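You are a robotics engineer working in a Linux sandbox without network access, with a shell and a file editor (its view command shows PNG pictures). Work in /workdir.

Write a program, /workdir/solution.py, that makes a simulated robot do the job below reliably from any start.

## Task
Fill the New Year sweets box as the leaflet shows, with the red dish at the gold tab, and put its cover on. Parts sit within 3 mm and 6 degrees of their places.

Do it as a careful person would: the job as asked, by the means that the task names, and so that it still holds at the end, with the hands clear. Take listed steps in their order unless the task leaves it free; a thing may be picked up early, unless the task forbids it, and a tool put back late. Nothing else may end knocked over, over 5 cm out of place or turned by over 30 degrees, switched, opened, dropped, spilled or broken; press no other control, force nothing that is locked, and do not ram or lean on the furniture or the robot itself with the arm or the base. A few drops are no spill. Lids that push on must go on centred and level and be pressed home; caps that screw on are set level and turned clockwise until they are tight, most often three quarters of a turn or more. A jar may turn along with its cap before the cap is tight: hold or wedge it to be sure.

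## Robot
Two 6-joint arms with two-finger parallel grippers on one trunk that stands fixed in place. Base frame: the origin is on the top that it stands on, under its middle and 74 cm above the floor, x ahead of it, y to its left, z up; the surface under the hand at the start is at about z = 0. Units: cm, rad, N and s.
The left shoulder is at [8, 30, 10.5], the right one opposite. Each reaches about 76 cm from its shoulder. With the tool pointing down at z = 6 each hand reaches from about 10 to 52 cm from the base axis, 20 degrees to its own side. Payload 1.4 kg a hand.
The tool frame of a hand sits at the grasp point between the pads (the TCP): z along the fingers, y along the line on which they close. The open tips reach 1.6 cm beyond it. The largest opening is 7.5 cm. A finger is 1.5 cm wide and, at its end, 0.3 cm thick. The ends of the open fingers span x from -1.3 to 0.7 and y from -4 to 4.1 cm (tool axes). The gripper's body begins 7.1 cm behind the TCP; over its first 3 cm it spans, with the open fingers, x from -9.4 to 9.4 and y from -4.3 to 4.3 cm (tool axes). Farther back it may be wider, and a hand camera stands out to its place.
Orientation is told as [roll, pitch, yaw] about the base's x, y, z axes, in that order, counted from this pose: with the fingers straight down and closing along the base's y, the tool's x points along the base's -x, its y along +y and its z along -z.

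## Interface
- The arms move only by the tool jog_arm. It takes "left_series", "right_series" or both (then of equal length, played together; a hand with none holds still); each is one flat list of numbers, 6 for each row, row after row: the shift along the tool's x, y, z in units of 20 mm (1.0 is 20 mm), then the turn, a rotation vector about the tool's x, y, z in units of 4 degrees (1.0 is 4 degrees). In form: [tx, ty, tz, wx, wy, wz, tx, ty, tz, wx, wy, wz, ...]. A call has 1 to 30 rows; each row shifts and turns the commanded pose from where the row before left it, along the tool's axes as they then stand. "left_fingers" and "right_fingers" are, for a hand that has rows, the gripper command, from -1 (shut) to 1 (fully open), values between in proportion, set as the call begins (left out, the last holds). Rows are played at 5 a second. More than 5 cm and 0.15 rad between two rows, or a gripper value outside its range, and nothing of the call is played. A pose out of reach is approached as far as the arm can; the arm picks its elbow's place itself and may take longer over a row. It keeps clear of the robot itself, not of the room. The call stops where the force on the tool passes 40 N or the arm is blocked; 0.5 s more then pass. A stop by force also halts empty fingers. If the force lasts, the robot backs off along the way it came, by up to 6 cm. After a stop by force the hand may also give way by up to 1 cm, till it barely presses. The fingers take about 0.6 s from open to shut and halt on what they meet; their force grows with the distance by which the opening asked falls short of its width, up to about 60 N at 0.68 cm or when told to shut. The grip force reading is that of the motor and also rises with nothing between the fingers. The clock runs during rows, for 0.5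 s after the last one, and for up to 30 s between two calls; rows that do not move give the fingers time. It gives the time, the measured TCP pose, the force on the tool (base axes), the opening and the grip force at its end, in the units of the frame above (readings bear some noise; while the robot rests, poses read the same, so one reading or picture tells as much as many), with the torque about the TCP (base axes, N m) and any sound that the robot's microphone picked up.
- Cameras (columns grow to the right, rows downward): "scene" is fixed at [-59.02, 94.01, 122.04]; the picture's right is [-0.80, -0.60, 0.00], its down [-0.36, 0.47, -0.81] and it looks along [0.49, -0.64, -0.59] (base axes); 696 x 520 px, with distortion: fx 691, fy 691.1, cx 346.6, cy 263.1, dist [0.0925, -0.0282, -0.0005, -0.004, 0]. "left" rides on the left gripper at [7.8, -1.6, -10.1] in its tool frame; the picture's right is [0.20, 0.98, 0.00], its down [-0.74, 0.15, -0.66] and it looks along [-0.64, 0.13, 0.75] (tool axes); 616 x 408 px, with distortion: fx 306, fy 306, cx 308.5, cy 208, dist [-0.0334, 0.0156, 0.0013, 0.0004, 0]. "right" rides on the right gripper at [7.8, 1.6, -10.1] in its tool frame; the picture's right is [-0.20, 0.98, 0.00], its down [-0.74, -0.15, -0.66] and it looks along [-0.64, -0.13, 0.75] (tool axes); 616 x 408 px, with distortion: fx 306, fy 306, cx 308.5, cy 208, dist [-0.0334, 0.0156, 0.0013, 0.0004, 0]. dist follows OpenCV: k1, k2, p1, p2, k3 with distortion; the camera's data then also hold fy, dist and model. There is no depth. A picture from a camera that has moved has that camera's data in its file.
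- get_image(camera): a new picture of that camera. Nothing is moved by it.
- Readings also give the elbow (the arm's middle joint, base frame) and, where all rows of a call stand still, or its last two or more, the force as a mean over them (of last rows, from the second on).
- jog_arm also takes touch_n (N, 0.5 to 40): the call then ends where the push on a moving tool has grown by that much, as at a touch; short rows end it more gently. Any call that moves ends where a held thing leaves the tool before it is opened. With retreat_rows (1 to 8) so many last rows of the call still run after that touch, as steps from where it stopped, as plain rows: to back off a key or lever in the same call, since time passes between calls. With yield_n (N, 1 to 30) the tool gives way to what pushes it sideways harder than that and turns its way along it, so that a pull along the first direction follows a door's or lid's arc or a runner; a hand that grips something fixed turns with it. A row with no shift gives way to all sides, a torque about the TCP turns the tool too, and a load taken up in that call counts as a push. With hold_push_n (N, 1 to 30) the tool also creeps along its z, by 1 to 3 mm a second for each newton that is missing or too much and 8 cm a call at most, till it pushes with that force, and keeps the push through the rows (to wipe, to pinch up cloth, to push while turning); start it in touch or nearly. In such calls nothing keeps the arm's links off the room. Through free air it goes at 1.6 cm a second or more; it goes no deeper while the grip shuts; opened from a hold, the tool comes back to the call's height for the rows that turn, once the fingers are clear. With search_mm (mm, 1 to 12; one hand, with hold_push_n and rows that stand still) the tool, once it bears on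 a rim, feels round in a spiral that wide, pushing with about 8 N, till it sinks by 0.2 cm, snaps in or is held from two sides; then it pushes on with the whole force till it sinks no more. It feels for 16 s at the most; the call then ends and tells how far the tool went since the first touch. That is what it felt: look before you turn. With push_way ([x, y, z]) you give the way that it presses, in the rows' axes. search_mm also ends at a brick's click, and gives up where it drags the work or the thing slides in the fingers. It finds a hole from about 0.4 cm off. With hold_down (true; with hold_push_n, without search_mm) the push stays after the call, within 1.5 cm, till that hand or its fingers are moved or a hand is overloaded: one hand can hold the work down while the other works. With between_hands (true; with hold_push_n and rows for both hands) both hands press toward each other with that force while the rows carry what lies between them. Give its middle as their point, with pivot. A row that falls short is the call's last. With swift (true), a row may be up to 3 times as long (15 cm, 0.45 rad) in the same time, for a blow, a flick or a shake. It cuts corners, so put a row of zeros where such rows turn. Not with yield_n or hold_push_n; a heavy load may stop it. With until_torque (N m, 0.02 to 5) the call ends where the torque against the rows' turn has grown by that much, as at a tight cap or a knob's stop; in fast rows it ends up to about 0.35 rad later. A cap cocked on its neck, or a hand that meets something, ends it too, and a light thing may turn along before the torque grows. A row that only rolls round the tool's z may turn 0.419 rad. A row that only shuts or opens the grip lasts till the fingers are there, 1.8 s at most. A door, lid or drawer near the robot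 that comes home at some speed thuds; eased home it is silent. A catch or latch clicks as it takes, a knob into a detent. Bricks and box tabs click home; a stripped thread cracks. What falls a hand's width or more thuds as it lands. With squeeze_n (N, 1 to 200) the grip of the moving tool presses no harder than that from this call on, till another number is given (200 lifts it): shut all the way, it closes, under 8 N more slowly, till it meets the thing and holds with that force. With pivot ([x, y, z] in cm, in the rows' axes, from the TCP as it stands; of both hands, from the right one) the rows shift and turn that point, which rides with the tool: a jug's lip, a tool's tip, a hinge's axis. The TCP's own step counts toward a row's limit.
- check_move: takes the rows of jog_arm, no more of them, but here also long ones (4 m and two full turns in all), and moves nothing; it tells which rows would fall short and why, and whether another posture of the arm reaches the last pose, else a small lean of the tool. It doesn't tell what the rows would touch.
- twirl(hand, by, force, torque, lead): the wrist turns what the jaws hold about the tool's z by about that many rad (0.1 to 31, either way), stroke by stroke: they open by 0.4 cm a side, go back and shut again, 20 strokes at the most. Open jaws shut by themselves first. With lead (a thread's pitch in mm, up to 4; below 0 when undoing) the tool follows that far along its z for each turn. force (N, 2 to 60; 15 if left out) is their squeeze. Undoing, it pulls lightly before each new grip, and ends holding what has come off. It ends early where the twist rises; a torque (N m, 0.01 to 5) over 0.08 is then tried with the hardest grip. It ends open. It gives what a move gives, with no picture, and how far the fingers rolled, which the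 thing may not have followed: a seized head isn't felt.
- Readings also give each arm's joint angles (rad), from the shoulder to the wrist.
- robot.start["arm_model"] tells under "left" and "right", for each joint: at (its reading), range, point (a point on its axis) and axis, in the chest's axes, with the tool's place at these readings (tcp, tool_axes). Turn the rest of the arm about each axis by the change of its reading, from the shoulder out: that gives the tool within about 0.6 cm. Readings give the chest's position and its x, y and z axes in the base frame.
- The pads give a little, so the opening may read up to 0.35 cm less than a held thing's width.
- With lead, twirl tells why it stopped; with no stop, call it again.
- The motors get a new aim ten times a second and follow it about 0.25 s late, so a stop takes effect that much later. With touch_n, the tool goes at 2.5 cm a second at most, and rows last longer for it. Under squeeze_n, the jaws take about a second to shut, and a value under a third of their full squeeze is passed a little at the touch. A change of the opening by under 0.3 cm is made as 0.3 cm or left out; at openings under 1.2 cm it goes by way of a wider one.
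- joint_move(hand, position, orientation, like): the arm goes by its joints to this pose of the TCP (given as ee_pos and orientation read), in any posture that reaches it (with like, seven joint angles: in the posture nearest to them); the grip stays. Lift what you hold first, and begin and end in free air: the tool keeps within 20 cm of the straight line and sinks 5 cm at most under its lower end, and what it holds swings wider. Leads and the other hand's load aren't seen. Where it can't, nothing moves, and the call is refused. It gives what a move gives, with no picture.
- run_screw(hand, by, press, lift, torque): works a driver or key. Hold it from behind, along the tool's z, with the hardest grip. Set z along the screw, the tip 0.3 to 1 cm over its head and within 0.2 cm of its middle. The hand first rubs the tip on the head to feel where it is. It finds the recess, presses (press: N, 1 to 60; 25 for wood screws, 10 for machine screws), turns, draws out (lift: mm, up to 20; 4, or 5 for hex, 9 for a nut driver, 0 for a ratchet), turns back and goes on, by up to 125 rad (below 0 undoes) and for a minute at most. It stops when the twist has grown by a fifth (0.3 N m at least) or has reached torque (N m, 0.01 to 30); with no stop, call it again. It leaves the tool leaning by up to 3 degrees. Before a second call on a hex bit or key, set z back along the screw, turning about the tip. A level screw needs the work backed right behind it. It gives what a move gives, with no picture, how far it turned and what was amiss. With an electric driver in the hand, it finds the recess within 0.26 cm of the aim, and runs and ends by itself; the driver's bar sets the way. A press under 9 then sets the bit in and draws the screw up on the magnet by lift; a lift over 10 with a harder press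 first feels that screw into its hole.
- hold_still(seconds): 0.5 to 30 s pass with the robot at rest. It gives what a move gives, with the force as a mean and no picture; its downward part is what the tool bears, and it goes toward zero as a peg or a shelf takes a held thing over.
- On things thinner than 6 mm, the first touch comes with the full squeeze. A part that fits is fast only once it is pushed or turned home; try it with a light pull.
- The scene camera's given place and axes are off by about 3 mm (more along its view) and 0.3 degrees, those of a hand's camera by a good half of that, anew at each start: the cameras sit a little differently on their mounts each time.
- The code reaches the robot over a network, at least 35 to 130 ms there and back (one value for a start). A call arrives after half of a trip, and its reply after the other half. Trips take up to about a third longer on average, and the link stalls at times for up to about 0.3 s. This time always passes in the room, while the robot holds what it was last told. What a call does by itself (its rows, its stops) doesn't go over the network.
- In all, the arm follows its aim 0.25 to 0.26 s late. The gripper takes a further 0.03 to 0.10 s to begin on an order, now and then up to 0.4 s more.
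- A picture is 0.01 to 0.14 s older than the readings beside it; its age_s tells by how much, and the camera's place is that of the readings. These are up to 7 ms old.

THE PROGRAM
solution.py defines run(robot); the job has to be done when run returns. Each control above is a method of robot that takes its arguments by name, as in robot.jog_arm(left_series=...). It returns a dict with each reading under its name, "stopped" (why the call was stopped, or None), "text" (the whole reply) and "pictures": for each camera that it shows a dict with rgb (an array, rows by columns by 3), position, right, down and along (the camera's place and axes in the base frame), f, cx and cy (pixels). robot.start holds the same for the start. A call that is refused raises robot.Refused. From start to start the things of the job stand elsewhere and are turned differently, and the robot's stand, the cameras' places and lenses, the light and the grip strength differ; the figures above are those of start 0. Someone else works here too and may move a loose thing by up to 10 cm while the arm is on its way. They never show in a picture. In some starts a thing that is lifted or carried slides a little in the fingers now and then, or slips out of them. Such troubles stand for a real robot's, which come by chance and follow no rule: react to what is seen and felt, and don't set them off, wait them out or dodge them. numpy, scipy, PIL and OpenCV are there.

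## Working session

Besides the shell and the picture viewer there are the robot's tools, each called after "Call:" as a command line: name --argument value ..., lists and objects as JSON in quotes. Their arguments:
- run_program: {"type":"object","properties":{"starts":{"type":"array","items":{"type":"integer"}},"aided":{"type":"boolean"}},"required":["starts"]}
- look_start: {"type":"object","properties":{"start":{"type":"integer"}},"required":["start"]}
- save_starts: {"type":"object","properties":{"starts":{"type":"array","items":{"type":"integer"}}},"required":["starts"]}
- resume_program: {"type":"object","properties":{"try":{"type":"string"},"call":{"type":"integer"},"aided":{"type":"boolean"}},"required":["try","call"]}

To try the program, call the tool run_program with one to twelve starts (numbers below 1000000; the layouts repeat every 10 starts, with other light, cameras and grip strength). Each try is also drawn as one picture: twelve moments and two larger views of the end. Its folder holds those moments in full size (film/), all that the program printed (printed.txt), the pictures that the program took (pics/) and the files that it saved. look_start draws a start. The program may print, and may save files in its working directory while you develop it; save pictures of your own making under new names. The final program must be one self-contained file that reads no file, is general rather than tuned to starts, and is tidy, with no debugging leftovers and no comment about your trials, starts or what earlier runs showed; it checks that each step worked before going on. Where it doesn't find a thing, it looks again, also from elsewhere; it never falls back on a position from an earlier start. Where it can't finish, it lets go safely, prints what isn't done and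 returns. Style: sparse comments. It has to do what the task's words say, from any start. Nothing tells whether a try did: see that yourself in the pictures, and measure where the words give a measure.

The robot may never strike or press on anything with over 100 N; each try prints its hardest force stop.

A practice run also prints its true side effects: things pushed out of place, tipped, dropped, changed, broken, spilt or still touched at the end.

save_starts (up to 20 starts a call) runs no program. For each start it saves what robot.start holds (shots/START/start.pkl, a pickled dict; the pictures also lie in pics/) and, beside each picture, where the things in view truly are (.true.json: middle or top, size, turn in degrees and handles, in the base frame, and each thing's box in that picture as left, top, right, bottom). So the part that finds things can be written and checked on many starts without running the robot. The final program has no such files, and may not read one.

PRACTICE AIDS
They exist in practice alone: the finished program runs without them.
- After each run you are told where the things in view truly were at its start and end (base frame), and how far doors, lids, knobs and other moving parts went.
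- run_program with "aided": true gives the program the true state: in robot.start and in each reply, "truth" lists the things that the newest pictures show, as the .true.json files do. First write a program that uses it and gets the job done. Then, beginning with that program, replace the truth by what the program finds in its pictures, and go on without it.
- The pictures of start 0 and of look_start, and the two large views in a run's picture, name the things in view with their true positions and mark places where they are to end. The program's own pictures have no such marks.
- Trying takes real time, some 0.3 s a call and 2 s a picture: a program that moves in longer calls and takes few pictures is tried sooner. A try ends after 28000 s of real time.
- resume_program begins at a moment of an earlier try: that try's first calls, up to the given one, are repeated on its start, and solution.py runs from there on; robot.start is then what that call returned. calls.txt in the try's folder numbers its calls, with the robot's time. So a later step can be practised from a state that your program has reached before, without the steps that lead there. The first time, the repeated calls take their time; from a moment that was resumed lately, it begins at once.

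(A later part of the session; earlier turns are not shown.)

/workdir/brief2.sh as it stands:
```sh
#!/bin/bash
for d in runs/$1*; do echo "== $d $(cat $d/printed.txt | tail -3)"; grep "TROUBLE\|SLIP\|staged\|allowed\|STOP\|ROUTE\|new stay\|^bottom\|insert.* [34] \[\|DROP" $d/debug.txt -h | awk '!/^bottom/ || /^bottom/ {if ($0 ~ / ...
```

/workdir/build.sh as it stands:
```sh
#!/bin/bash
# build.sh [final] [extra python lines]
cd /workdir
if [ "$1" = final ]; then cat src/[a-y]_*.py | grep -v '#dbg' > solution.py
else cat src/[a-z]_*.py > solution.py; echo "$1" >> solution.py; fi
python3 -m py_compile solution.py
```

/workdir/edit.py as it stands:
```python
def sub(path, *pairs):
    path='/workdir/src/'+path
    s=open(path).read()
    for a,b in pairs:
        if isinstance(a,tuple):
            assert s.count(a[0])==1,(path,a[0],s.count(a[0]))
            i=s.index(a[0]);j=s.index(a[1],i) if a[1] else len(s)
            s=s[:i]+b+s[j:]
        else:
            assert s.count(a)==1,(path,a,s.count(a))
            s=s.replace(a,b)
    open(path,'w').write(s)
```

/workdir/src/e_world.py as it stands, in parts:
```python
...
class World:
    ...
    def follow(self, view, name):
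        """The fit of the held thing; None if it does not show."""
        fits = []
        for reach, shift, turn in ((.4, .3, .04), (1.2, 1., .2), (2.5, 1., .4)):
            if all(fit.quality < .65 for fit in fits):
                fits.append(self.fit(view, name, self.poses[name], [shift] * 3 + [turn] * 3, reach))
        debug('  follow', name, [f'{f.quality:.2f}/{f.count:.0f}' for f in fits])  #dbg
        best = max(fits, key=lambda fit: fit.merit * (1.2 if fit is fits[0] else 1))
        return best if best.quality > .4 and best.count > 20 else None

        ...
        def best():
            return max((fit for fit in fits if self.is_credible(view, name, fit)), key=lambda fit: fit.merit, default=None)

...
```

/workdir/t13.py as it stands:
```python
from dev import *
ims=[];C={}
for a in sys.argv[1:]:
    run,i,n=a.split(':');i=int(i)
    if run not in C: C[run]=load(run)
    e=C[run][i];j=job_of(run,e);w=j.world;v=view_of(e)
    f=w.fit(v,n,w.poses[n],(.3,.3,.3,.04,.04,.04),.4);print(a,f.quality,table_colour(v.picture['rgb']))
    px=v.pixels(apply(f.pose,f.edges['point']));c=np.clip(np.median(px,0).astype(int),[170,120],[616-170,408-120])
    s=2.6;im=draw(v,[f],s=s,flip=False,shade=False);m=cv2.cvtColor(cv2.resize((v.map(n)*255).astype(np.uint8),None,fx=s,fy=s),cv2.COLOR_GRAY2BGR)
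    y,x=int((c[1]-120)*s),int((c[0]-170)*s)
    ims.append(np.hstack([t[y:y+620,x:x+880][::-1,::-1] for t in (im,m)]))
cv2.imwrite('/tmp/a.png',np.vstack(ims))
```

View /tmp/a.png

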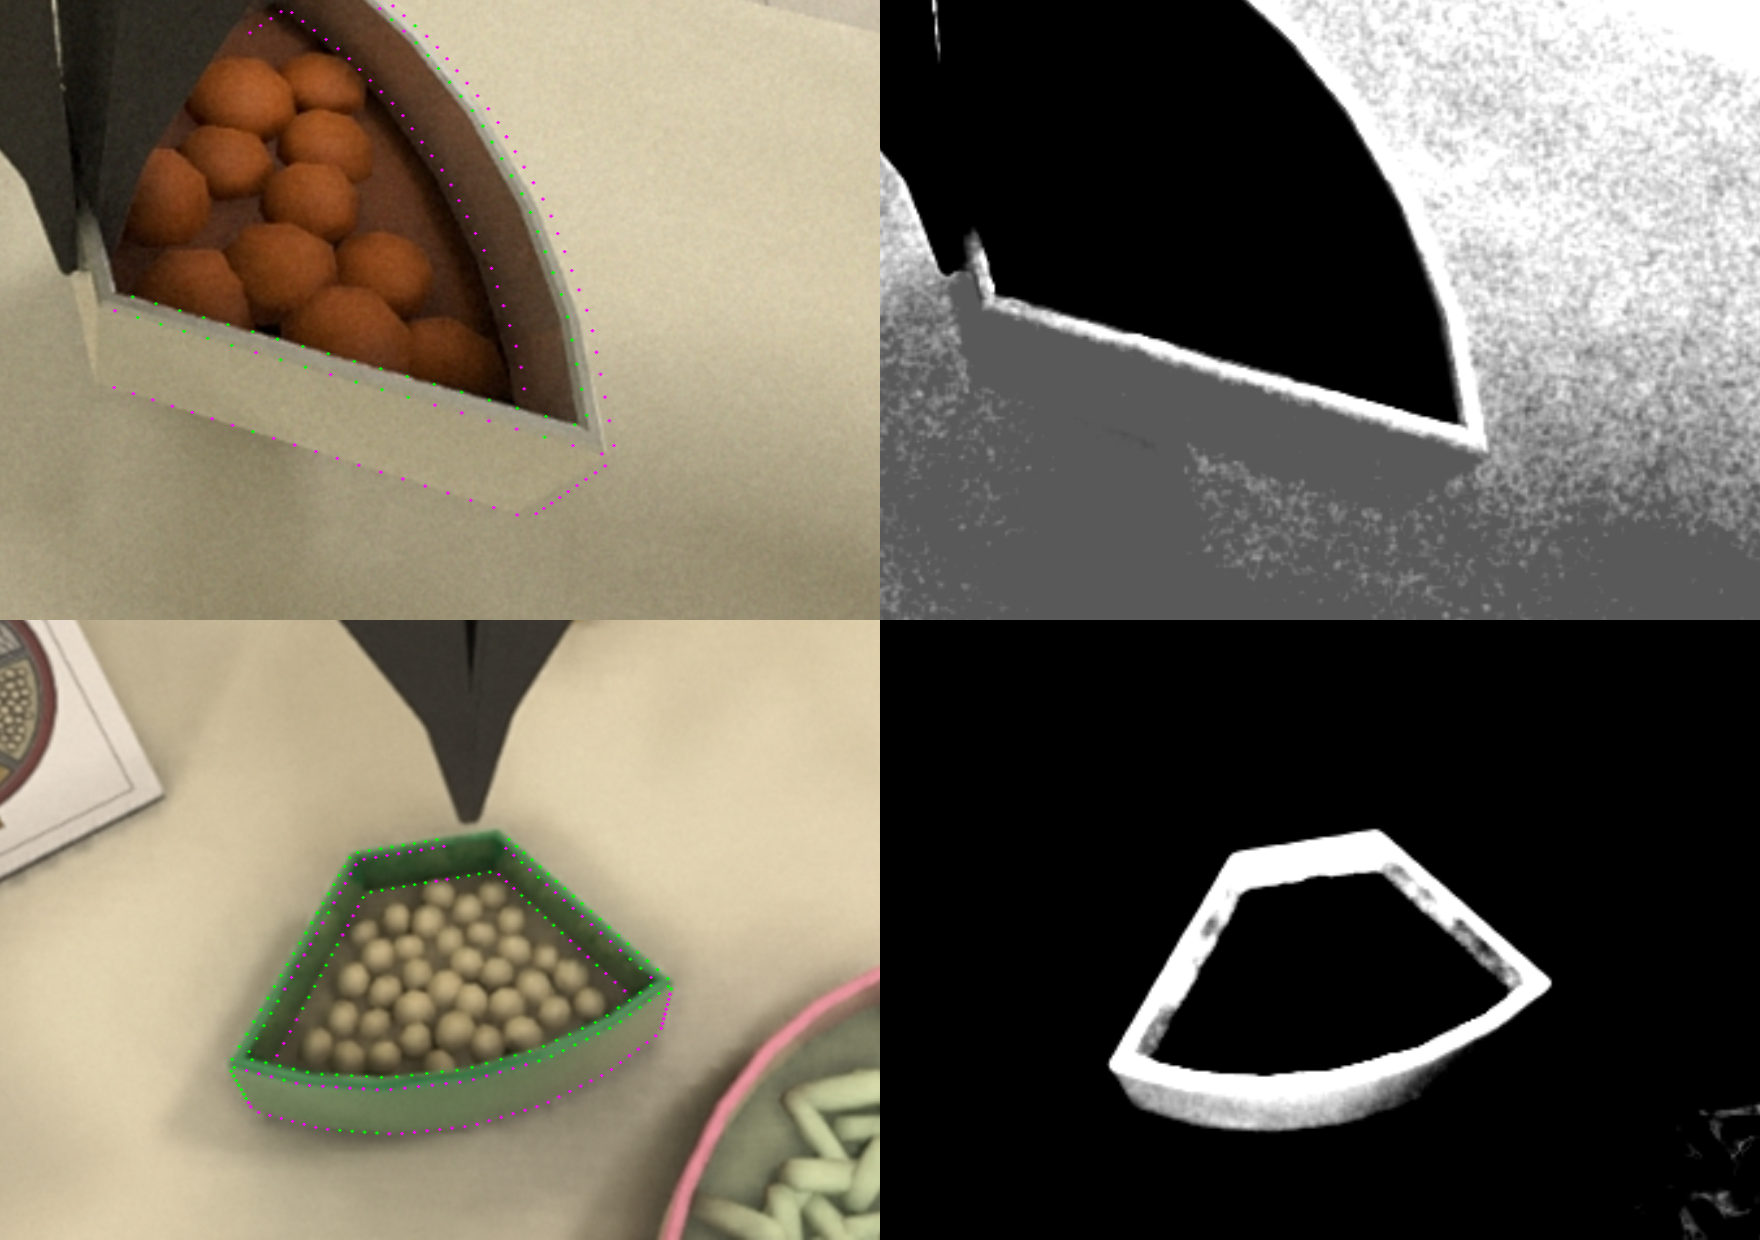

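```bash
cd /workdir; ls runs/019_start38/film runs/019_start38/pics | head -40; tail -5 runs/019_start38/calls.txt | cut -c1-200; du -sh runs; df -h /workdir | tail -1
python3 - <<'E'
from edit import sub
sub('e_world.py',("return best if best.quality > .4 and best.count > 20 else None","return best if best.quality > (.3 if best is fits[0] else .4) and best.count > 20 else None"))
E
./build.sh
```

```text
runs/019_start38/film:
00_0s.png
01_20s.png
02_54s.png
03_88s.png
04_112s.png
05_142s.png
06_180s.png
07_230s.png
08_290s.png
09_389s.png
10_481s.png
11_580s.png

runs/019_start38/pics:
000_left.json
000_left.png
000_right.json
000_right.png
000_scene.json
000_scene.png
004_scene.json
004_scene.png
007_right.json
007_right.png
011_right.json
011_right.png
015_right.json
015_right.png
020_right.json
020_right.png
025_right.json
025_right.png
029_right.json
029_right.png
032_right.json
032_right.png
036_right.json
036_right.png
043_right.json
412 574.4 s jog_arm
413 576.4 s jog_arm
414 576.5 s get_image
415 577.3 s check_move
416 580.0 s jog_arm
2.5G	runs
/dev/vda        252G  4.5G   77G   6% /
```

Call:
run_program --starts '[40,41,42,43,44,45,46,47,48,49,39,52]'

```text
start 40: the program ran to its end; ended at 444 s after 326 calls; force stops 0; side effects: none; picture: runs/020_start40/film.png
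truly, at the start (base frame, cm): lacquer sweets box middle [29.0, -21.0, 1.5], turned -87.0 degrees; ginger dish middle [29.8, -64.0, 1.6], turned -102.0 degrees; lotus seed dish middle [47.0, -45.7, 1.6], turned 178.0 degrees; coconut dish middle [17.7, -42.3, 1.6], turned -175.0 degrees; melon seed dish middle [46.6, -62.1, 1.6], turned 4.0 degrees; kumquat dish middle [4.6, -59.8, 1.6], turned -125.0 degrees; winter melon dish middle [33.2, -43.4, 1.6], turned -106.0 degrees; peanut dish middle [50.0, -9.0, 2.5], turned -89.0 degrees; sweets box cover middle [28.5, 11.9, 4.2], turned -177.0 degrees
truly, at the end (base frame, cm): lacquer sweets box middle [29.0, -21.0, 1.5], turned -87.0 degrees; ginger dish middle [21.6, -21.3, 2.6], turned 93.0 degrees; lotus seed dish middle [26.0, -28.4, 2.6], turned 152.0 degrees; coconut dish middle [34.3, -27.9, 2.6], turned -147.0 degrees; melon seed dish middle [38.2, -20.6, 2.6], turned -87.0 degrees; kumquat dish middle [33.6, -13.5, 2.6], turned -27.0 degrees; winter melon dish middle [25.4, -13.9, 2.6], turned 33.0 degrees; peanut dish middle [29.8, -21.0, 3.5], turned -92.0 degrees; sweets box cover middle [29.8, -21.0, 5.2], turned 138.0 degrees; leaflet middle [65.2, -28.0, 13.3], turned -90.0 degrees

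start 41: the program ran to its end; ended at 511 s after 392 calls; force stops 0; side effects: none; picture: runs/020_start41/film.png
truly, at the start (base frame, cm): lacquer sweets box middle [26.9, -24.2, 1.5], turned -92.0 degrees; ginger dish middle [30.6, -61.7, 1.6], turned -86.0 degrees; lotus seed dish middle [45.1, -50.0, 1.6], turned -109.0 degrees; coconut dish middle [20.7, -46.0, 1.6], turned -95.0 degrees; melon seed dish middle [48.2, -69.8, 1.6], turned 66.0 degrees; kumquat dish middle [14.1, -59.9, 1.6], turned 5.0 degrees; winter melon dish middle [31.1, -45.8, 1.6], turned -91.0 degrees; peanut dish middle [48.8, -4.1, 2.5], turned -74.0 degrees; sweets box cover middle [42.0, 17.3, 4.2], turned -6.0 degrees
truly, at the end (base frame, cm): lacquer sweets box middle [26.9, -24.2, 1.5], turned -92.0 degrees; ginger dish middle [19.5, -24.1, 2.6], turned 88.0 degrees; lotus seed dish middle [23.4, -31.4, 2.6], turned 148.0 degrees; coconut dish middle [31.6, -31.5, 2.6], turned -151.0 degrees; melon seed dish middle [36.0, -24.4, 2.6], turned -91.0 degrees; kumquat dish middle [32.1, -17.2, 2.6], turned -31.0 degrees; winter melon dish middle [23.8, -17.0, 2.6], turned 29.0 degrees; peanut dish middle [27.7, -24.3, 3.5], turned -90.0 degrees; sweets box cover middle [27.8, -24.3, 5.2], turned -43.0 degrees; leaflet middle [65.9, -26.4, 13.3], turned -92.0 degrees

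start 42: the program ran to its end; ended at 475 s after 337 calls; force stops 0; side effects: none; picture: runs/020_start42/film.png
truly, at the start (base frame, cm): lacquer sweets box middle [26.2, -24.2, 1.5], turned -90.0 degrees; ginger dish middle [28.9, -62.8, 1.6], turned 76.0 degrees; lotus seed dish middle [51.2, -55.6, 1.6], turned -16.0 degrees; coconut dish middle [7.1, -50.7, 1.6], turned -115.0 degrees; melon seed dish middle [55.6, -70.9, 1.6], turned -70.0 degrees; kumquat dish middle [7.1, -65.7, 1.6], turned -98.0 degrees; winter melon dish middle [35.3, -45.7, 1.6], turned -80.0 degrees; peanut dish middle [48.9, -14.8, 2.5], turned -88.0 degrees; sweets box cover middle [35.3, 10.8, 4.2], turned 175.0 degrees
truly, at the end (base frame, cm): lacquer sweets box middle [26.2, -24.2, 1.5], turned -90.0 degrees; ginger dish middle [18.8, -24.2, 2.6], turned 91.0 degrees; lotus seed dish middle [23.1, -31.5, 2.6], turned 151.0 degrees; coconut dish middle [31.3, -31.4, 2.6], turned -150.0 degrees; melon seed dish middle [35.3, -24.2, 2.6], turned -89.0 degrees; kumquat dish middle [31.2, -17.1, 2.6], turned -30.0 degrees; winter melon dish middle [22.9, -17.2, 2.6], turned 30.0 degrees; peanut dish middle [27.1, -24.2, 3.5], turned -90.0 degrees; sweets box cover middle [27.1, -24.3, 5.2], turned 138.0 degrees; leaflet middle [65.9, -25.0, 13.3], turned -90.0 degrees

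start 43: the program ran to its end; ended at 443 s after 333 calls; force stops 0; side effects: none; picture: runs/020_start43/film.png
truly, at the start (base frame, cm): lacquer sweets box middle [29.1, -21.5, 1.5], turned -88.0 degrees; ginger dish middle [31.1, -72.0, 1.6], turned 84.0 degrees; lotus seed dish middle [45.9, -47.5, 1.6], turned -104.0 degrees; coconut dish middle [10.6, -46.8, 1.6], turned 34.0 degrees; melon seed dish middle [60.5, -60.1, 1.6], turned 11.0 degrees; kumquat dish middle [8.1, -65.8, 1.6], turned 144.0 degrees; winter melon dish middle [31.4, -52.1, 1.6], turned -83.0 degrees; peanut dish middle [49.9, -10.9, 2.5], turned -87.0 degrees; sweets box cover middle [36.0, 12.7, 4.2], turned 72.0 degrees; leaflet middle [65.7, -26.6, 13.3], turned -90.0 degrees
truly, at the end (base frame, cm): lacquer sweets box middle [29.1, -21.5, 1.5], turned -88.0 degrees; ginger dish middle [21.7, -21.9, 2.6], turned 92.0 degrees; lotus seed dish middle [26.2, -28.9, 2.6], turned 152.0 degrees; coconut dish middle [34.5, -28.5, 2.6], turned -148.0 degrees; melon seed dish middle [38.4, -21.2, 2.6], turned -89.0 degrees; kumquat dish middle [33.9, -14.2, 2.6], turned -28.0 degrees; winter melon dish middle [25.7, -14.5, 2.6], turned 32.0 degrees; peanut dish middle [30.0, -21.5, 3.5], turned -95.0 degrees; sweets box cover middle [30.1, -21.6, 5.2], turned 37.0 degrees; leaflet middle [65.7, -26.6, 13.3], turned -90.0 degrees; folded pink t-shirt middle [25.3, 90.7, 5.2], turned -90.0 degrees; folded white t-shirt middle [26.0, 90.7, 3.1], turned -89.0 degrees; folded blue t-shirt middle [24.7, 91.3, 1.0], turned -91.0 degrees

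start 44: the program ran to its end; ended at 401 s after 306 calls; force stops 0; side effects: none; picture: runs/020_start44/film.png
truly, at the start (base frame, cm): lacquer sweets box middle [29.7, -23.9, 1.5], turned -178.0 degrees; ginger dish middle [30.3, -64.0, 1.6], turned -89.0 degrees; lotus seed dish middle [46.0, -49.6, 1.6], turned -109.0 degrees; coconut dish middle [17.8, -52.4, 1.6], turned 11.0 degrees; melon seed dish middle [50.6, -64.3, 1.6], turned -156.0 degrees; kumquat dish middle [14.7, -64.8, 1.6], turned -152.0 degrees; winter melon dish middle [34.5, -50.7, 1.6], turned -88.0 degrees; peanut dish middle [50.3, -14.0, 2.5], turned -86.0 degrees; sweets box cover middle [39.3, 10.4, 4.2], turned -71.0 degrees
truly, at the end (base frame, cm): lacquer sweets box middle [29.7, -23.9, 1.5], turned -178.0 degrees; ginger dish middle [29.4, -16.4, 2.6], turned 2.0 degrees; lotus seed dish middle [22.3, -21.0, 2.6], turned 62.0 degrees; coconut dish middle [22.6, -29.1, 2.6], turned 122.0 degrees; melon seed dish middle [30.0, -33.0, 2.6], turned -177.0 degrees; kumquat dish middle [37.0, -28.7, 2.6], turned -118.0 degrees; winter melon dish middle [36.7, -20.3, 2.6], turned -58.0 degrees; peanut dish middle [29.6, -24.8, 3.5], turned -95.0 degrees; sweets box cover middle [29.7, -24.9, 5.2], turned -113.0 degrees; leaflet middle [66.2, -28.8, 13.3], turned -90.0 degrees

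start 45: the program ran to its end; ended at 474 s after 340 calls; force stops 0; side effects: none; picture: runs/020_start45/film.png
truly, at the start (base frame, cm): lacquer sweets box middle [29.1, -25.0, 1.5], turned -86.0 degrees; ginger dish middle [29.8, -63.4, 1.6], turned -84.0 degrees; lotus seed dish middle [42.2, -48.6, 1.6], turned -86.0 degrees; coconut dish middle [20.0, -47.0, 1.6], turned -87.0 degrees; melon seed dish middle [47.3, -72.9, 1.6], turned 23.0 degrees; kumquat dish middle [15.4, -62.9, 1.6], turned -131.0 degrees; winter melon dish middle [30.2, -47.2, 1.6], turned -92.0 degrees; peanut dish middle [50.0, -18.0, 2.5], turned -92.0 degrees; sweets box cover middle [36.3, 12.1, 4.2], turned -67.0 degrees
truly, at the end (base frame, cm): lacquer sweets box middle [29.1, -25.0, 1.5], turned -86.0 degrees; ginger dish middle [21.6, -25.6, 2.6], turned 94.0 degrees; lotus seed dish middle [26.3, -32.4, 2.6], turned 153.0 degrees; coconut dish middle [34.6, -31.9, 2.6], turned -146.0 degrees; melon seed dish middle [38.3, -24.5, 2.6], turned -86.0 degrees; kumquat dish middle [33.6, -17.6, 2.6], turned -26.0 degrees; winter melon dish middle [25.3, -18.1, 2.6], turned 34.0 degrees; peanut dish middle [29.9, -25.0, 3.5], turned -97.0 degrees; sweets box cover middle [29.9, -25.0, 5.2], turned -109.0 degrees; leaflet middle [65.7, -27.8, 13.3], turned -90.0 degrees

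start 46: the program ran to its end; ended at 464 s after 344 calls; force stops 0; side effects: none; picture: runs/020_start46/film.png
truly, at the start (base frame, cm): lacquer sweets box middle [27.9, -20.6, 1.5], turned -84.0 degrees; ginger dish middle [26.9, -67.1, 1.6], turned 134.0 degrees; lotus seed dish middle [44.9, -49.2, 1.6], turned 70.0 degrees; coconut dish middle [10.6, -47.2, 1.6], turned 38.0 degrees; melon seed dish middle [57.7, -63.8, 1.6], turned -33.0 degrees; kumquat dish middle [6.2, -61.8, 1.6], turned -177.0 degrees; winter melon dish middle [31.8, -52.0, 1.6], turned -89.0 degrees; peanut dish middle [49.5, -12.2, 2.5], turned -82.0 degrees; sweets box cover middle [38.4, 16.2, 4.2], turned 102.0 degrees
truly, at the end (base frame, cm): lacquer sweets box middle [27.8, -20.6, 1.5], turned -84.0 degrees; ginger dish middle [20.5, -21.3, 2.6], turned 97.0 degrees; lotus seed dish middle [25.3, -28.1, 2.6], turned 157.0 degrees; coconut dish middle [33.6, -27.2, 2.6], turned -143.0 degrees; melon seed dish middle [36.8, -19.6, 2.6], turned -83.0 degrees; kumquat dish middle [32.0, -12.9, 2.6], turned -23.0 degrees; winter melon dish middle [23.8, -13.9, 2.6], turned 37.0 degrees; peanut dish middle [28.7, -20.5, 3.5], turned -88.0 degrees; sweets box cover middle [28.7, -20.6, 5.2], turned 72.0 degrees; leaflet middle [65.9, -23.3, 13.3], turned -91.0 degrees; folded pink t-shirt middle [25.3, 90.7, 5.2], turned -90.0 degrees; folded white t-shirt middle [26.0, 90.7, 3.1], turned -89.0 degrees; folded blue t-shirt middle [24.7, 91.3, 1.0], turned -91.0 degrees

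start 47: the program ran to its end; ended at 465 s after 368 calls; force stops 0; side effects: none; picture: runs/020_start47/film.png
truly, at the start (base frame, cm): lacquer sweets box middle [30.3, -24.3, 1.5], turned -91.0 degrees; ginger dish middle [22.9, -74.8, 1.6], turned -14.0 degrees; lotus seed dish middle [45.2, -47.2, 1.6], turned -91.0 degrees; coconut dish middle [20.3, -46.0, 1.6], turned -99.0 degrees; melon seed dish middle [41.5, -64.5, 1.6], turned -88.0 degrees; kumquat dish middle [11.4, -60.4, 1.6], turned -19.0 degrees; winter melon dish middle [31.0, -50.1, 1.6], turned -91.0 degrees; peanut dish middle [50.3, -12.8, 2.5], turned -93.0 degrees; sweets box cover middle [38.3, 9.4, 4.2], turned -82.0 degrees
truly, at the end (base frame, cm): lacquer sweets box middle [30.3, -24.3, 1.5], turned -91.0 degrees; ginger dish middle [22.9, -24.3, 2.6], turned 88.0 degrees; lotus seed dish middle [26.9, -31.5, 2.6], turned 149.0 degrees; coconut dish middle [35.2, -31.5, 2.6], turned -151.0 degrees; melon seed dish middle [39.4, -24.5, 2.6], turned -91.0 degrees; kumquat dish middle [35.4, -17.3, 2.6], turned -31.0 degrees; winter melon dish middle [27.1, -17.2, 2.6], turned 29.0 degrees; peanut dish middle [31.1, -24.4, 3.5], turned -102.0 degrees; sweets box cover middle [31.1, -24.5, 5.2], turned -122.0 degrees; leaflet middle [66.0, -23.6, 13.3], turned -90.0 degrees

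start 48: the program ran to its end; ended at 924 s after 692 calls; force stops 0; side effects: none; picture: runs/020_start48/film.png
truly, at the start (base frame, cm): lacquer sweets box middle [26.1, -22.7, 1.5], turned 179.0 degrees; ginger dish middle [28.9, -63.1, 1.6], turned -75.0 degrees; lotus seed dish middle [48.7, -45.9, 1.6], turned 72.0 degrees; coconut dish middle [15.6, -48.3, 1.6], turned -98.0 degrees; melon seed dish middle [44.2, -65.6, 1.6], turned 77.0 degrees; kumquat dish middle [11.2, -67.9, 1.6], turned 42.0 degrees; winter melon dish middle [30.7, -45.6, 1.6], turned -68.0 degrees; peanut dish middle [49.5, -14.1, 2.5], turned -92.0 degrees; sweets box cover middle [41.9, 15.9, 4.2], turned -117.0 degrees; leaflet middle [65.7, -26.3, 13.3], turned -90.0 degrees
truly, at the end (base frame, cm): lacquer sweets box middle [25.8, -22.5, 1.5], turned 179.0 degrees; ginger dish middle [25.9, -15.0, 2.6], turned -1.0 degrees; lotus seed dish middle [18.7, -19.2, 2.6], turned 59.0 degrees; coconut dish middle [18.5, -27.6, 2.6], turned 119.0 degrees; melon seed dish middle [25.7, -31.7, 2.6], turned -180.0 degrees; kumquat dish middle [32.8, -27.7, 2.6], turned -121.0 degrees; winter melon dish middle [33.0, -19.2, 2.6], turned -60.0 degrees; peanut dish middle [25.7, -23.4, 3.5], turned -94.0 degrees; sweets box cover middle [41.9, 15.9, 4.2], turned -117.0 degrees; leaflet middle [65.7, -26.3, 13.3], turned -90.0 degrees; folded pink t-shirt middle [25.3, 90.7, 5.2], turned -90.0 degrees; folded white t-shirt middle [26.0, 90.7, 3.1], turned -89.0 degrees; folded blue t-shirt middle [24.7, 91.3, 1.0], turned -91.0 degrees
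Stopped: the red part would not go in. Not in place: red, blue, green, pink, white, yellow, purple, cover

start 49: the program ran to its end; ended at 436 s after 320 calls; force stops 0; side effects: none; picture: runs/020_start49/film.png
truly, at the start (base frame, cm): lacquer sweets box middle [27.5, -21.4, 1.5], turned -89.0 degrees; ginger dish middle [30.6, -63.4, 1.6], turned -85.0 degrees; lotus seed dish middle [46.8, -45.7, 1.6], turned 81.0 degrees; coconut dish middle [17.7, -43.2, 1.6], turned 30.0 degrees; melon seed dish middle [44.5, -60.6, 1.6], turned -176.0 degrees; kumquat dish middle [12.8, -64.8, 1.6], turned -23.0 degrees; winter melon dish middle [33.4, -46.3, 1.6], turned -89.0 degrees; peanut dish middle [49.1, -15.3, 2.5], turned -83.0 degrees; sweets box cover middle [36.7, 12.7, 4.2], turned -175.0 degrees
truly, at the end (base frame, cm): lacquer sweets box middle [27.5, -21.4, 1.5], turned -89.0 degrees; ginger dish middle [20.1, -21.7, 2.6], turned 91.0 degrees; lotus seed dish middle [24.4, -28.5, 2.6], turned 151.0 degrees; coconut dish middle [32.7, -28.5, 2.6], turned -149.0 degrees; melon seed dish middle [36.8, -21.3, 2.6], turned -88.0 degrees; kumquat dish middle [32.4, -14.3, 2.6], turned -29.0 degrees; winter melon dish middle [24.1, -14.4, 2.6], turned 31.0 degrees; peanut dish middle [28.4, -21.5, 3.5], turned -81.0 degrees; sweets box cover middle [28.6, -21.5, 5.2], turned 150.0 degrees; leaflet middle [66.0, -19.7, 13.3], turned -90.0 degrees

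start 39: the program ran to its end; ended at 451 s after 347 calls; force stops 0; side effects: none; picture: runs/020_start39/film.png
truly, at the start (base frame, cm): lacquer sweets box middle [27.5, -21.4, 1.5], turned -89.0 degrees; ginger dish middle [30.6, -63.4, 1.6], turned -85.0 degrees; lotus seed dish middle [46.8, -45.7, 1.6], turned 81.0 degrees; coconut dish middle [17.7, -43.2, 1.6], turned 30.0 degrees; melon seed dish middle [44.5, -60.6, 1.6], turned -176.0 degrees; kumquat dish middle [12.8, -64.8, 1.6], turned -23.0 degrees; winter melon dish middle [33.4, -46.3, 1.6], turned -89.0 degrees; peanut dish middle [49.1, -15.3, 2.5], turned -83.0 degrees; sweets box cover middle [36.7, 12.7, 4.2], turned -175.0 degrees
truly, at the end (base frame, cm): lacquer sweets box middle [27.5, -21.4, 1.5], turned -89.0 degrees; ginger dish middle [20.0, -21.6, 2.6], turned 91.0 degrees; lotus seed dish middle [24.4, -28.8, 2.6], turned 152.0 degrees; coconut dish middle [32.7, -28.5, 2.6], turned -149.0 degrees; melon seed dish middle [36.8, -21.3, 2.6], turned -88.0 degrees; kumquat dish middle [32.3, -14.2, 2.6], turned -29.0 degrees; winter melon dish middle [24.1, -14.3, 2.6], turned 31.0 degrees; peanut dish middle [28.4, -21.4, 3.5], turned -75.0 degrees; sweets box cover middle [28.4, -21.4, 5.2], turned 155.0 degrees; leaflet middle [66.0, -19.7, 13.3], turned -90.0 degrees

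start 52: the program ran to its end; ended at 507 s after 385 calls; force stops 0; side effects: none; picture: runs/020_start52/film.png
truly, at the start (base frame, cm): lacquer sweets box middle [26.2, -24.2, 1.5], turned -90.0 degrees; ginger dish middle [28.9, -62.8, 1.6], turned 76.0 degrees; lotus seed dish middle [51.2, -55.6, 1.6], turned -16.0 degrees; coconut dish middle [7.1, -50.7, 1.6], turned -115.0 degrees; melon seed dish middle [55.6, -70.9, 1.6], turned -70.0 degrees; kumquat dish middle [7.1, -65.7, 1.6], turned -98.0 degrees; winter melon dish middle [35.3, -45.7, 1.6], turned -80.0 degrees; peanut dish middle [48.9, -14.8, 2.5], turned -88.0 degrees; sweets box cover middle [35.3, 10.8, 4.2], turned 175.0 degrees
truly, at the end (base frame, cm): lacquer sweets box middle [26.2, -24.2, 1.5], turned -90.0 degrees; ginger dish middle [18.9, -24.3, 2.6], turned 91.0 degrees; lotus seed dish middle [23.1, -31.6, 2.6], turned 151.0 degrees; coconut dish middle [31.3, -31.5, 2.6], turned -150.0 degrees; melon seed dish middle [35.5, -24.3, 2.6], turned -90.0 degrees; kumquat dish middle [31.2, -17.2, 2.6], turned -30.0 degrees; winter melon dish middle [23.0, -17.2, 2.6], turned 30.0 degrees; peanut dish middle [27.1, -24.4, 3.5], turned -85.0 degrees; sweets box cover middle [27.1, -24.4, 5.2], turned 140.0 degrees; leaflet middle [65.9, -25.0, 13.3], turned -90.0 degrees; folded pink t-shirt middle [25.3, 90.7, 5.2], turned -90.0 degrees; folded white t-shirt middle [26.0, 90.7, 3.1], turned -89.0 degrees; folded blue t-shirt middle [24.7, 91.3, 1.0], turned -91.0 degrees
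```

```bash
cd /workdir; ./brief2.sh 020 | cut -c1-160
```

```text
== runs/020_start39 
  new stay box 1.78
  new stay green 8.88
  staged 6.38
== runs/020_start40 
  new stay green 9.92
  staged 5.14
== runs/020_start41 
TROUBLE blue a pose is out of reach
  staged 6.6
  not allowed 2.87 [41.29 19.12  8.02] [ 26.45 -22.55   9.08]
insert 3.5 3 [-0.44  1.81 24.8 ] [ 0.01  0.09 -0.  ] 2.52
insert 3.5 4 [ 0.3  -0.34 23.74] [0.38 0.07 0.  ] 2.52
== runs/020_start42 
insert 2.65 3 [ 0.23 -0.19 16.06] [0.38 0.38 0.41] 0.26
  staged 5.16
  staged 7.04
== runs/020_start43 
  staged 7.43
== runs/020_start44 
  staged 5.53
== runs/020_start45 
  staged 6.44
TROUBLE purple it is not in sight
  new stay purple 7.05
== runs/020_start46 
  staged 5.98
== runs/020_start47 
  new stay red 6.62
TROUBLE red the fingers did not shut on it
STOP stopped in row 9 (right hand): the held thing left the tool; the commanded pose is now the measured one [] [ 33.08 -55.97  10.87] 0.0
SLIPPED red it has slipped out of the fingers
insert 2.65 3 [ 0.09  0.65 15.67] [0.   0.06 0.72] 0.24
bottom [ 0.8  -2.76  3.16] [-0.21 -0.69 -0.86]
== runs/020_start48 Stopped: the red part would not go in. Not in place: red, blue, green, pink, white, yellow, purple, cover
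  new stay white 2.37
bottom [1.3  0.85 3.07] [ 0.44 -0.28 -0.16]
  staged 5.8
== runs/020_start49 
insert 2.65 3 [-0.53 -0.85 16.37] [-0.12  0.07  0.  ] 0.26
== runs/020_start52 
  new stay red 7.98
  staged 5.18
  staged 7.02
TROUBLE yellow it or the box does not show
```

```bash
cd /workdir; grep -v "^  arrive\|^  lower" runs/020_start48/debug.txt | sed -n '/STATE cover/,$p' | head -70 | cut -c1-220
```

```text
STATE cover clock 389.6 pictures 75
inspected {'white', 'red', 'green', 'yellow', 'blue', 'pink', 'purple'}
  as seated red 0.00/0 0.00/0
  as seated green 0.00/0 0.00/0
  sought blue ['0.00/0', '0.00/0', '0.00/0', '0.00/0', '0.00/0', '0.00/0', '0.00/0', '0.00/0', '0.00/0', '0.00/0', '0.00/0', '0.00/0']
  as seated yellow 0.62/8 0.62/8
  as seated white 0.00/0 0.00/0
  as seated pink 0.00/0 0.00/0
  as seated purple 0.00/0 0.00/0
LOOK 78 t 397.6 tcp [ 22.85 -46.62  16.66] 
  as seated red 0.00/0 0.00/0
  as seated green 0.00/0 0.00/0
  sought blue ['0.00/0', '0.00/0', '0.00/0', '0.00/0', '0.00/0', '0.00/0', '0.00/0', '0.00/0', '0.00/0', '0.00/0', '0.00/0', '0.00/0']
  as seated yellow 0.00/0 0.00/0
  as seated white 0.00/0 0.00/0
  as seated pink 0.00/0 0.00/0
  as seated purple 0.00/0 0.00/0
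LOOK 79 t 401.1 tcp [ 10.91 -53.4   16.92] 
  as seated red 0.00/0 0.00/0
  as seated green 0.00/0 0.00/0
  sought blue ['0.88/119', '0.34/36', '0.29/34', '0.29/35']
  as seated yellow 0.91/117 0.88/114
  as seated white 0.90/41 0.93/42
  as seated pink 0.00/0 0.00/0
  as seated purple 0.83/27 0.83/27
seated? yellow [ 1.7  -0.31 -0.41] [0.01 0.03 0.95]
seated? blue [ 2.82  1.59 -2.36] [ 0.1  -0.73 -0.05]
seated? white [-0.11 -2.25  0.  ] [-0.   -0.    0.03]
LOOK 80 t 405.8 tcp [ 29.4  -34.12  16.89] blue:0.88/119 yellow:0.91/117 white:0.90/41
  as seated red 0.81/85 0.82/86
  as seated green 0.80/108 0.81/108
  as seated pink 0.81/106 0.81/107
  as seated purple 0.91/113 0.93/114
seated? green [-0.14  0.55  0.15] [-0.    0.01 -0.13]
seated? pink [ 1.23  1.12 -0.01] [0.08 0.11 0.44]
seated? purple [0.26 0.43 0.16] [-0.02 -0.08  0.  ]
seated? red [ 1.9  0.3 -0. ] [-0.05  0.03 -0.11]
LOOK 81 t 417.5 tcp [ 19.2  -21.35  14.55] box:0.85/129 red:0.81/85 green:0.80/108 pink:0.81/106 purple:0.91/113
  as seated pink 0.93/97 0.94/106
seated? pink [ 1.17  0.7  -0.2 ] [-0.04  0.13  0.37]
LOOK 82 t 422.6 tcp [ 30.92 -20.16  14.47] box:0.88/344 pink:0.93/97 cover:0.91/47
  as seated purple 0.95/111 0.95/112
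seated? purple [-0.15  0.31  0.04] [-0.    0.01 -0.  ]
LOOK 83 t 424.5 tcp [ 23.98 -23.97  14.79] box:0.90/628 purple:0.95/111 cover:0.91/48
  as seated red 0.81/103 0.86/108
seated? red [ 1.25  0.14 -0.12] [ 0.08  0.05 -0.33]
LOOK 84 t 426.5 tcp [ 23.95 -16.49  14.43] box:0.88/545 red:0.81/103 cover:0.88/40
  as seated white 0.82/98 0.84/100
seated? white [ 0.34 -1.62 -0.14] [-0.03  0.11 -0.12]
LOOK 85 t 428.8 tcp [ 30.35 -27.76  14.64] box:0.85/397 white:0.82/98
  as seated yellow 0.95/127 0.95/130
seated? yellow [ 0.99 -0.11 -0.05] [0.01 0.03 0.74]
LOOK 86 t 430.5 tcp [ 24.36 -31.47  14.61] box:0.86/552 yellow:0.95/127
inspected {'white', 'red', 'green', 'yellow', 'blue', 'pink', 'purple'}
  as seated red 0.00/0 0.00/0
  as seated green 0.00/0 0.00/0
  sought blue ['0.00/0', '0.00/0', '0.00/0', '0.00/0', '0.00/0', '0.00/0', '0.00/0', '0.00/0', '0.00/0', '0.00/0', '0.00/0', '0.00/0']
  as seated yellow 0.58/8 1.00/16
  as seated white 0.00/0 0.00/0
  as seated pink 0.00/0 0.00/0
  as seated purple 0.00/0 0.00/0
LOOK 88 t 437.8 tcp [ 23.   -46.74  16.58] 
  as seated red 0.00/0 0.00/0
  as seated green 0.00/0 0.00/0
  sought blue ['0.00/0', '0.00/0', '0.00/0', '0.00/0', '0.00/0', '0.00/0', '0.00/0', '0.00/0', '0.00/0', '0.00/0', '0.00/0', '0.00/0']
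  as seated yellow 0.00/0 0.00/0
  as seated white 0.00/0 0.00/0
  as seated pink 0.00/0 0.00/0
  as seated purple 0.00/0 0.00/0
LOOK 89 t 441.3 tcp [ 10.73 -53.52  16.91] 
```

```bash
cd /workdir; grep -B14 -A6 "TROUBLE blue" runs/020_start41/debug.txt | cut -c1-200; echo; grep -B16 -A12 "TROUBLE red" runs/020_start47/debug.txt | cut -c1-200; echo;  grep -v "^  arrive\|^  lower" runs/020_start52/debug.txt | grep -B30 -A16 "TROUBLE yellow"  | cut -c1-200
```

```text
  follow blue ['0.82/89']
LOOK 23 t 135.4 tcp [ 27.33 -31.1    5.78] blue:0.82/89 box:0.66/81 green:0.83/77 pink:0.89/44
insert 2.65 0 [ 0.49 -1.77 18.28] [-0.07 -0.01 -0.17] 0.26
  arrive [-0.83  0.02  1.16] [ 2.08 -2.16 -9.85 14.51 17.08  9.23]
  follow blue ['0.84/90']
LOOK 24 t 137.1 tcp [ 27.38 -31.02   5.73] blue:0.84/90 box:0.68/84 green:0.80/79 pink:0.87/43
insert 2.65 1 [ 0.52 -1.1  18.17] [ 0.19 -0.22 -0.34] 0.26
  lower 1.28 [-0.63 -0.37  0.23] [0.5, 0.0, -0.8] 0.26
  lower 0.64 [-1.6   0.56  0.42] [-0.1, 0.3, -0.2] 0.26
  lower 0.0 [0.25 0.08 1.95] [-0.3, -1.5, 2.4] 0.26
  follow blue ['0.89/87']
  sought box ['0.56/62', '0.39/46', '0.39/41', '0.49/41', '0.39/55', '0.61/59']
LOOK 25 t 141.0 tcp [ 27.48 -30.96   4.05] blue:0.89/87 box:0.61/59 pink:0.76/33
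bottom [-41.01  70.07   2.14] [ 0.45  0.85 60.67]
TROUBLE blue a pose is out of reach
  lower 8.07 [ 1.11 -0.98  0.15] [0.7, -0.2, -1.9] 0.26
  lower 7.33 [ 0.41 -0.23 -1.15] [-0.3, 0.1, -0.7] 0.26
  lower 6.6 [ 0.21 -0.51 -1.4 ] [0.5, -0.1, -1.4] 0.26
  lower 5.87 [-0.47 -0.39 -0.94] [-0.8, 0.2, -1.4] 0.26
  lower 5.13 [ 0.88 -0.26  1.12] [-0.2, -1.1, -0.8] 0.26
  lower 4.4 [ 0.08 -0.33  0.67] [-0.4, -0.2, -1.2] 0.26

white [ 11.26 -59.24] 70.67
STATE red clock 60.0 pictures 10
plan red 76 direct 3.64
  sought red ['0.10/10', '0.75/125', '0.25/44', '0.20/32', '0.20/31']
  new stay red 6.62
LOOK 12 t 63.7 tcp [ 21.62 -77.13   8.06] red:0.75/125
pick red [ 6.49  0.99  0.19 -0.    0.    0.03] grasp [-3.6   0.12  3.32] 14.0 lean 0.22
plan red 103 direct 2.45
  sought red ['0.10/13', '0.66/88', '0.17/26', '0.12/20', '0.20/20']
LOOK 13 t 66.1 tcp [ 22.09 -70.83   7.36] red:0.66/88 blue:0.85/98
pick red [ 0.63  0.21  0.27  0.   -0.   -0.  ] grasp [-3.6   0.56  3.25] 0.0 lean 0.25
  arrive [3.23 0.13 1.13] [  7.24   5.84 -13.43  10.51   4.34   4.45]
  arrive [ 1.97 -0.15  0.82] [ 11.33   8.23 -19.96  14.38   6.7    5.05]
  lower 1.24 [-1.53  1.4  -4.02] [0.4, -1.3, -0.2] 2.04
  lower 0.0 [-0.84 -0.75  1.52] [0.6, -1.5, 0.9] 2.04
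gripped 0.72 51.1 [0.2, -1.7, 3.2] [ 0.69 -0.96  1.77]
TROUBLE red the fingers did not shut on it
  sought red ['0.29/50', '0.66/112', '0.24/38', '0.20/29', '0.11/17', '0.65/113', '0.64/110', '0.65/113', '0.42/66', '0.38/60', '0.37/59', '0.35/61', '0.64/110']
LOOK 14 t 83.1 tcp [ 21.4  -63.47  13.98] red:0.66/112 yellow:0.91/124 white:0.90/36
inspected set()
plan red 114 direct 2.01
LOOK 15 t 90.7 tcp [ 23.01 -69.53   8.35] red:0.79/103 blue:0.90/73 white:0.70/54
pick red [-0.2   0.17  0.17  0.    0.   -0.02] grasp [-3.6  -0.1   3.25] 0.0 lean 0.09
  arrive [-1.26 -1.43  4.15] [  7.97   3.45 -18.32  12.57   8.18   1.88]
  arrive [-1.45 -0.49  1.14] [  6.13  -0.67 -15.33  10.55  10.22   4.49]
  lower 1.26 [-0.76  0.2   2.32] [0.1, -0.2, -0.4] 1.92
  lower 0.0 [-0.35 -0.34  1.07] [-0.1, 0.4, 0.2] 1.92
gripped 0.28 51.0 [1.2, 0.2, 3.0] [ 0.57 -1.77  1.24]
  follow red ['0.80/90']

LOOK 56 t 291.9 tcp [ 28.57 -19.71   4.16] white:0.85/96 box:0.76/209 purple:0.84/62
bottom [-1.34  0.39  0.02] [ 0.06  0.06 -0.05]
  as seated white 0.85/108 0.86/109
seated? white [-1.12  0.33 -0.07] [ 0.03  0.03 -0.1 ]
LOOK 57 t 296.1 tcp [ 28.32 -19.62   8.63] box:0.70/245 white:0.85/108 purple:0.74/108
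STATE yellow clock 296.1 pictures 55
plan yellow 6 direct inf
  staged 7.02
LOOK 58 t 302.7 tcp [ 51.35 -71.02   7.88] yellow:0.82/110
pick yellow [-0.17  0.07  0.15 -0.01 -0.   -0.  ] grasp [-3.6   0.75  3.37] 50.0 lean 0.46
gripped 0.26 55.7 [0.4, 0.2, 0.7] [-1.02 -0.   -2.21]
  follow yellow ['0.67/73']
LOOK 59 t 312.8 tcp [ 50.61 -71.15  10.23] yellow:0.67/73
in hand [-2.58 -0.06  0.92] [-0.41  0.37 -1.85] 0.26
  follow yellow ['0.62/68', '0.63/69', '0.65/70']
LOOK 60 t 317.5 tcp [ 34.4  -57.31   9.73] yellow:0.62/68
LOOK 61 t 326.9 tcp [ 34.34 -57.84   7.23] yellow:0.71/99
plan yellow 101 direct 2.35
LOOK 62 t 330.8 tcp [ 34.91 -58.31   7.93] yellow:0.98/134
pick yellow [ 0.21  0.15 -0.07 -0.    0.    0.  ] grasp [-3.6   0.25  3.38] 10.0 lean 0.16
gripped 0.26 56.1 [0.2, -0.3, 2.6] [-0.28 -0.76 -0.74]
  follow yellow ['0.94/125']
LOOK 63 t 341.7 tcp [ 34.93 -58.3   10.49] yellow:0.94/125
in hand [-1.   -0.52  1.88] [-0.24  0.31 -0.48] 0.26
  follow yellow ['0.12/16', '0.31/43', '0.30/42']
LOOK 64 t 347.9 tcp [ 31.01 -23.88  10.72] box:0.76/287
  follow yellow ['0.22/29', '0.18/24', '0.38/52']
LOOK 65 t 352.4 tcp [ 31.17 -23.56   8.02] box:0.71/242
  follow yellow ['0.22/29', '0.32/38', '0.33/47']
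LOOK 66 t 352.4 tcp [ 31.17 -23.57   8.01] box:0.76/255
TROUBLE yellow it or the box does not show
  as seated yellow 0.37/35 0.57/75
  sought yellow ['0.57/75', '0.97/142', '0.32/41', '0.22/27', '0.38/38']
seated? yellow [-7.57 -2.94  8.38] [-5.19  6.8   0.15]
LOOK 67 t 373.5 tcp [ 31.69 -24.75  14.19] box:0.82/229 yellow:0.97/142 purple:0.79/52
plan yellow 77 direct 2.03
  as seated yellow 0.57/72 0.98/112
seated? yellow [-6.87 -2.51  7.96] [-5.21  7.13  0.71]
LOOK 68 t 377.7 tcp [ 31.39 -23.35  10.22] box:0.74/268 yellow:0.98/112 purple:0.79/113
pick yellow [-0.02 -0.05  0.02  0.    0.01  0.  ] grasp [-3.6  -0.1   3.25] 0.0 lean 8.84
gripped 0.27 56.1 [0.5, 2.5, 4.3] [-1.07 -1.16 -1.32]
  follow yellow ['0.86/94']
LOOK 69 t 387.5 tcp [ 30.4  -23.99  11.14] yellow:0.86/94 box:0.69/254 purple:0.85/123
in hand [-1.93 -1.49 -1.24] [-0.16  0.47 -0.2 ] 0.27
  follow yellow ['0.98/107']
LOOK 70 t 389.1 tcp [ 30.96 -23.68  10.47] yellow:0.98/107 box:0.74/300 purple:0.77/102
  follow yellow ['0.98/106']
```

```bash
cd /workdir; grep -A22 "TROUBLE yellow" runs/020_start52/debug.txt | cut -c1-200; python3 t13.py 020_start47:13:red 020_start52:64:yellow
```

```text
TROUBLE yellow it or the box does not show
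  lower 8.07 [-2.57 -1.06 -3.25] [0.2, 0.5, -2.3] 0.22
  lower 7.33 [ 0.43 -0.39  1.54] [-0.3, -0.1, -0.6] 0.22
  lower 6.6 [-0.54 -0.18  0.38] [0.0, 0.0, -1.3] 0.22
  lower 5.87 [-0.43 -0.18  1.3 ] [0.4, -0.5, -0.6] 0.22
  lower 5.13 [-1.32  0.42  2.22] [0.3, -1.0, 2.0] 0.2
  lower 4.4 [-1.11 -0.07  9.06] [0.0, -0.6, 8.6] 0.2
  as seated yellow 0.37/35 0.57/75
  sought yellow ['0.57/75', '0.97/142', '0.32/41', '0.22/27', '0.38/38']
seated? yellow [-7.57 -2.94  8.38] [-5.19  6.8   0.15]
LOOK 67 t 373.5 tcp [ 31.69 -24.75  14.19] box:0.82/229 yellow:0.97/142 purple:0.79/52
plan yellow 77 direct 2.03
  as seated yellow 0.57/72 0.98/112
seated? yellow [-6.87 -2.51  7.96] [-5.21  7.13  0.71]
LOOK 68 t 377.7 tcp [ 31.39 -23.35  10.22] box:0.74/268 yellow:0.98/112 purple:0.79/113
pick yellow [-0.02 -0.05  0.02  0.    0.01  0.  ] grasp [-3.6  -0.1   3.25] 0.0 lean 8.84
  arrive [1.62 2.09 2.94] [ 3.76 -9.42 -2.5   6.24  2.65 -4.3 ]
  arrive [0.92 1.5  0.25] [  6.38 -11.81  -1.9    0.99   2.36  -0.45]
  lower 1.22 [ 0.04 -0.64 -0.9 ] [0.0, -0.9, 0.4] 2.01
  lower 0.0 [-1.87 -1.05 -1.4 ] [-0.5, 0.8, 0.6] 2.01
gripped 0.27 56.1 [0.5, 2.5, 4.3] [-1.07 -1.16 -1.32]
  follow yellow ['0.86/94']
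LOOK 69 t 387.5 tcp [ 30.4  -23.99  11.14] yellow:0.86/94 box:0.69/254 purple:0.85/123
020_start47:13:red 0.2058602554470323 [196.49 193.   171.11]
020_start52:64:yellow 0.12160120845921447 [228.37 219.   182.99]
```

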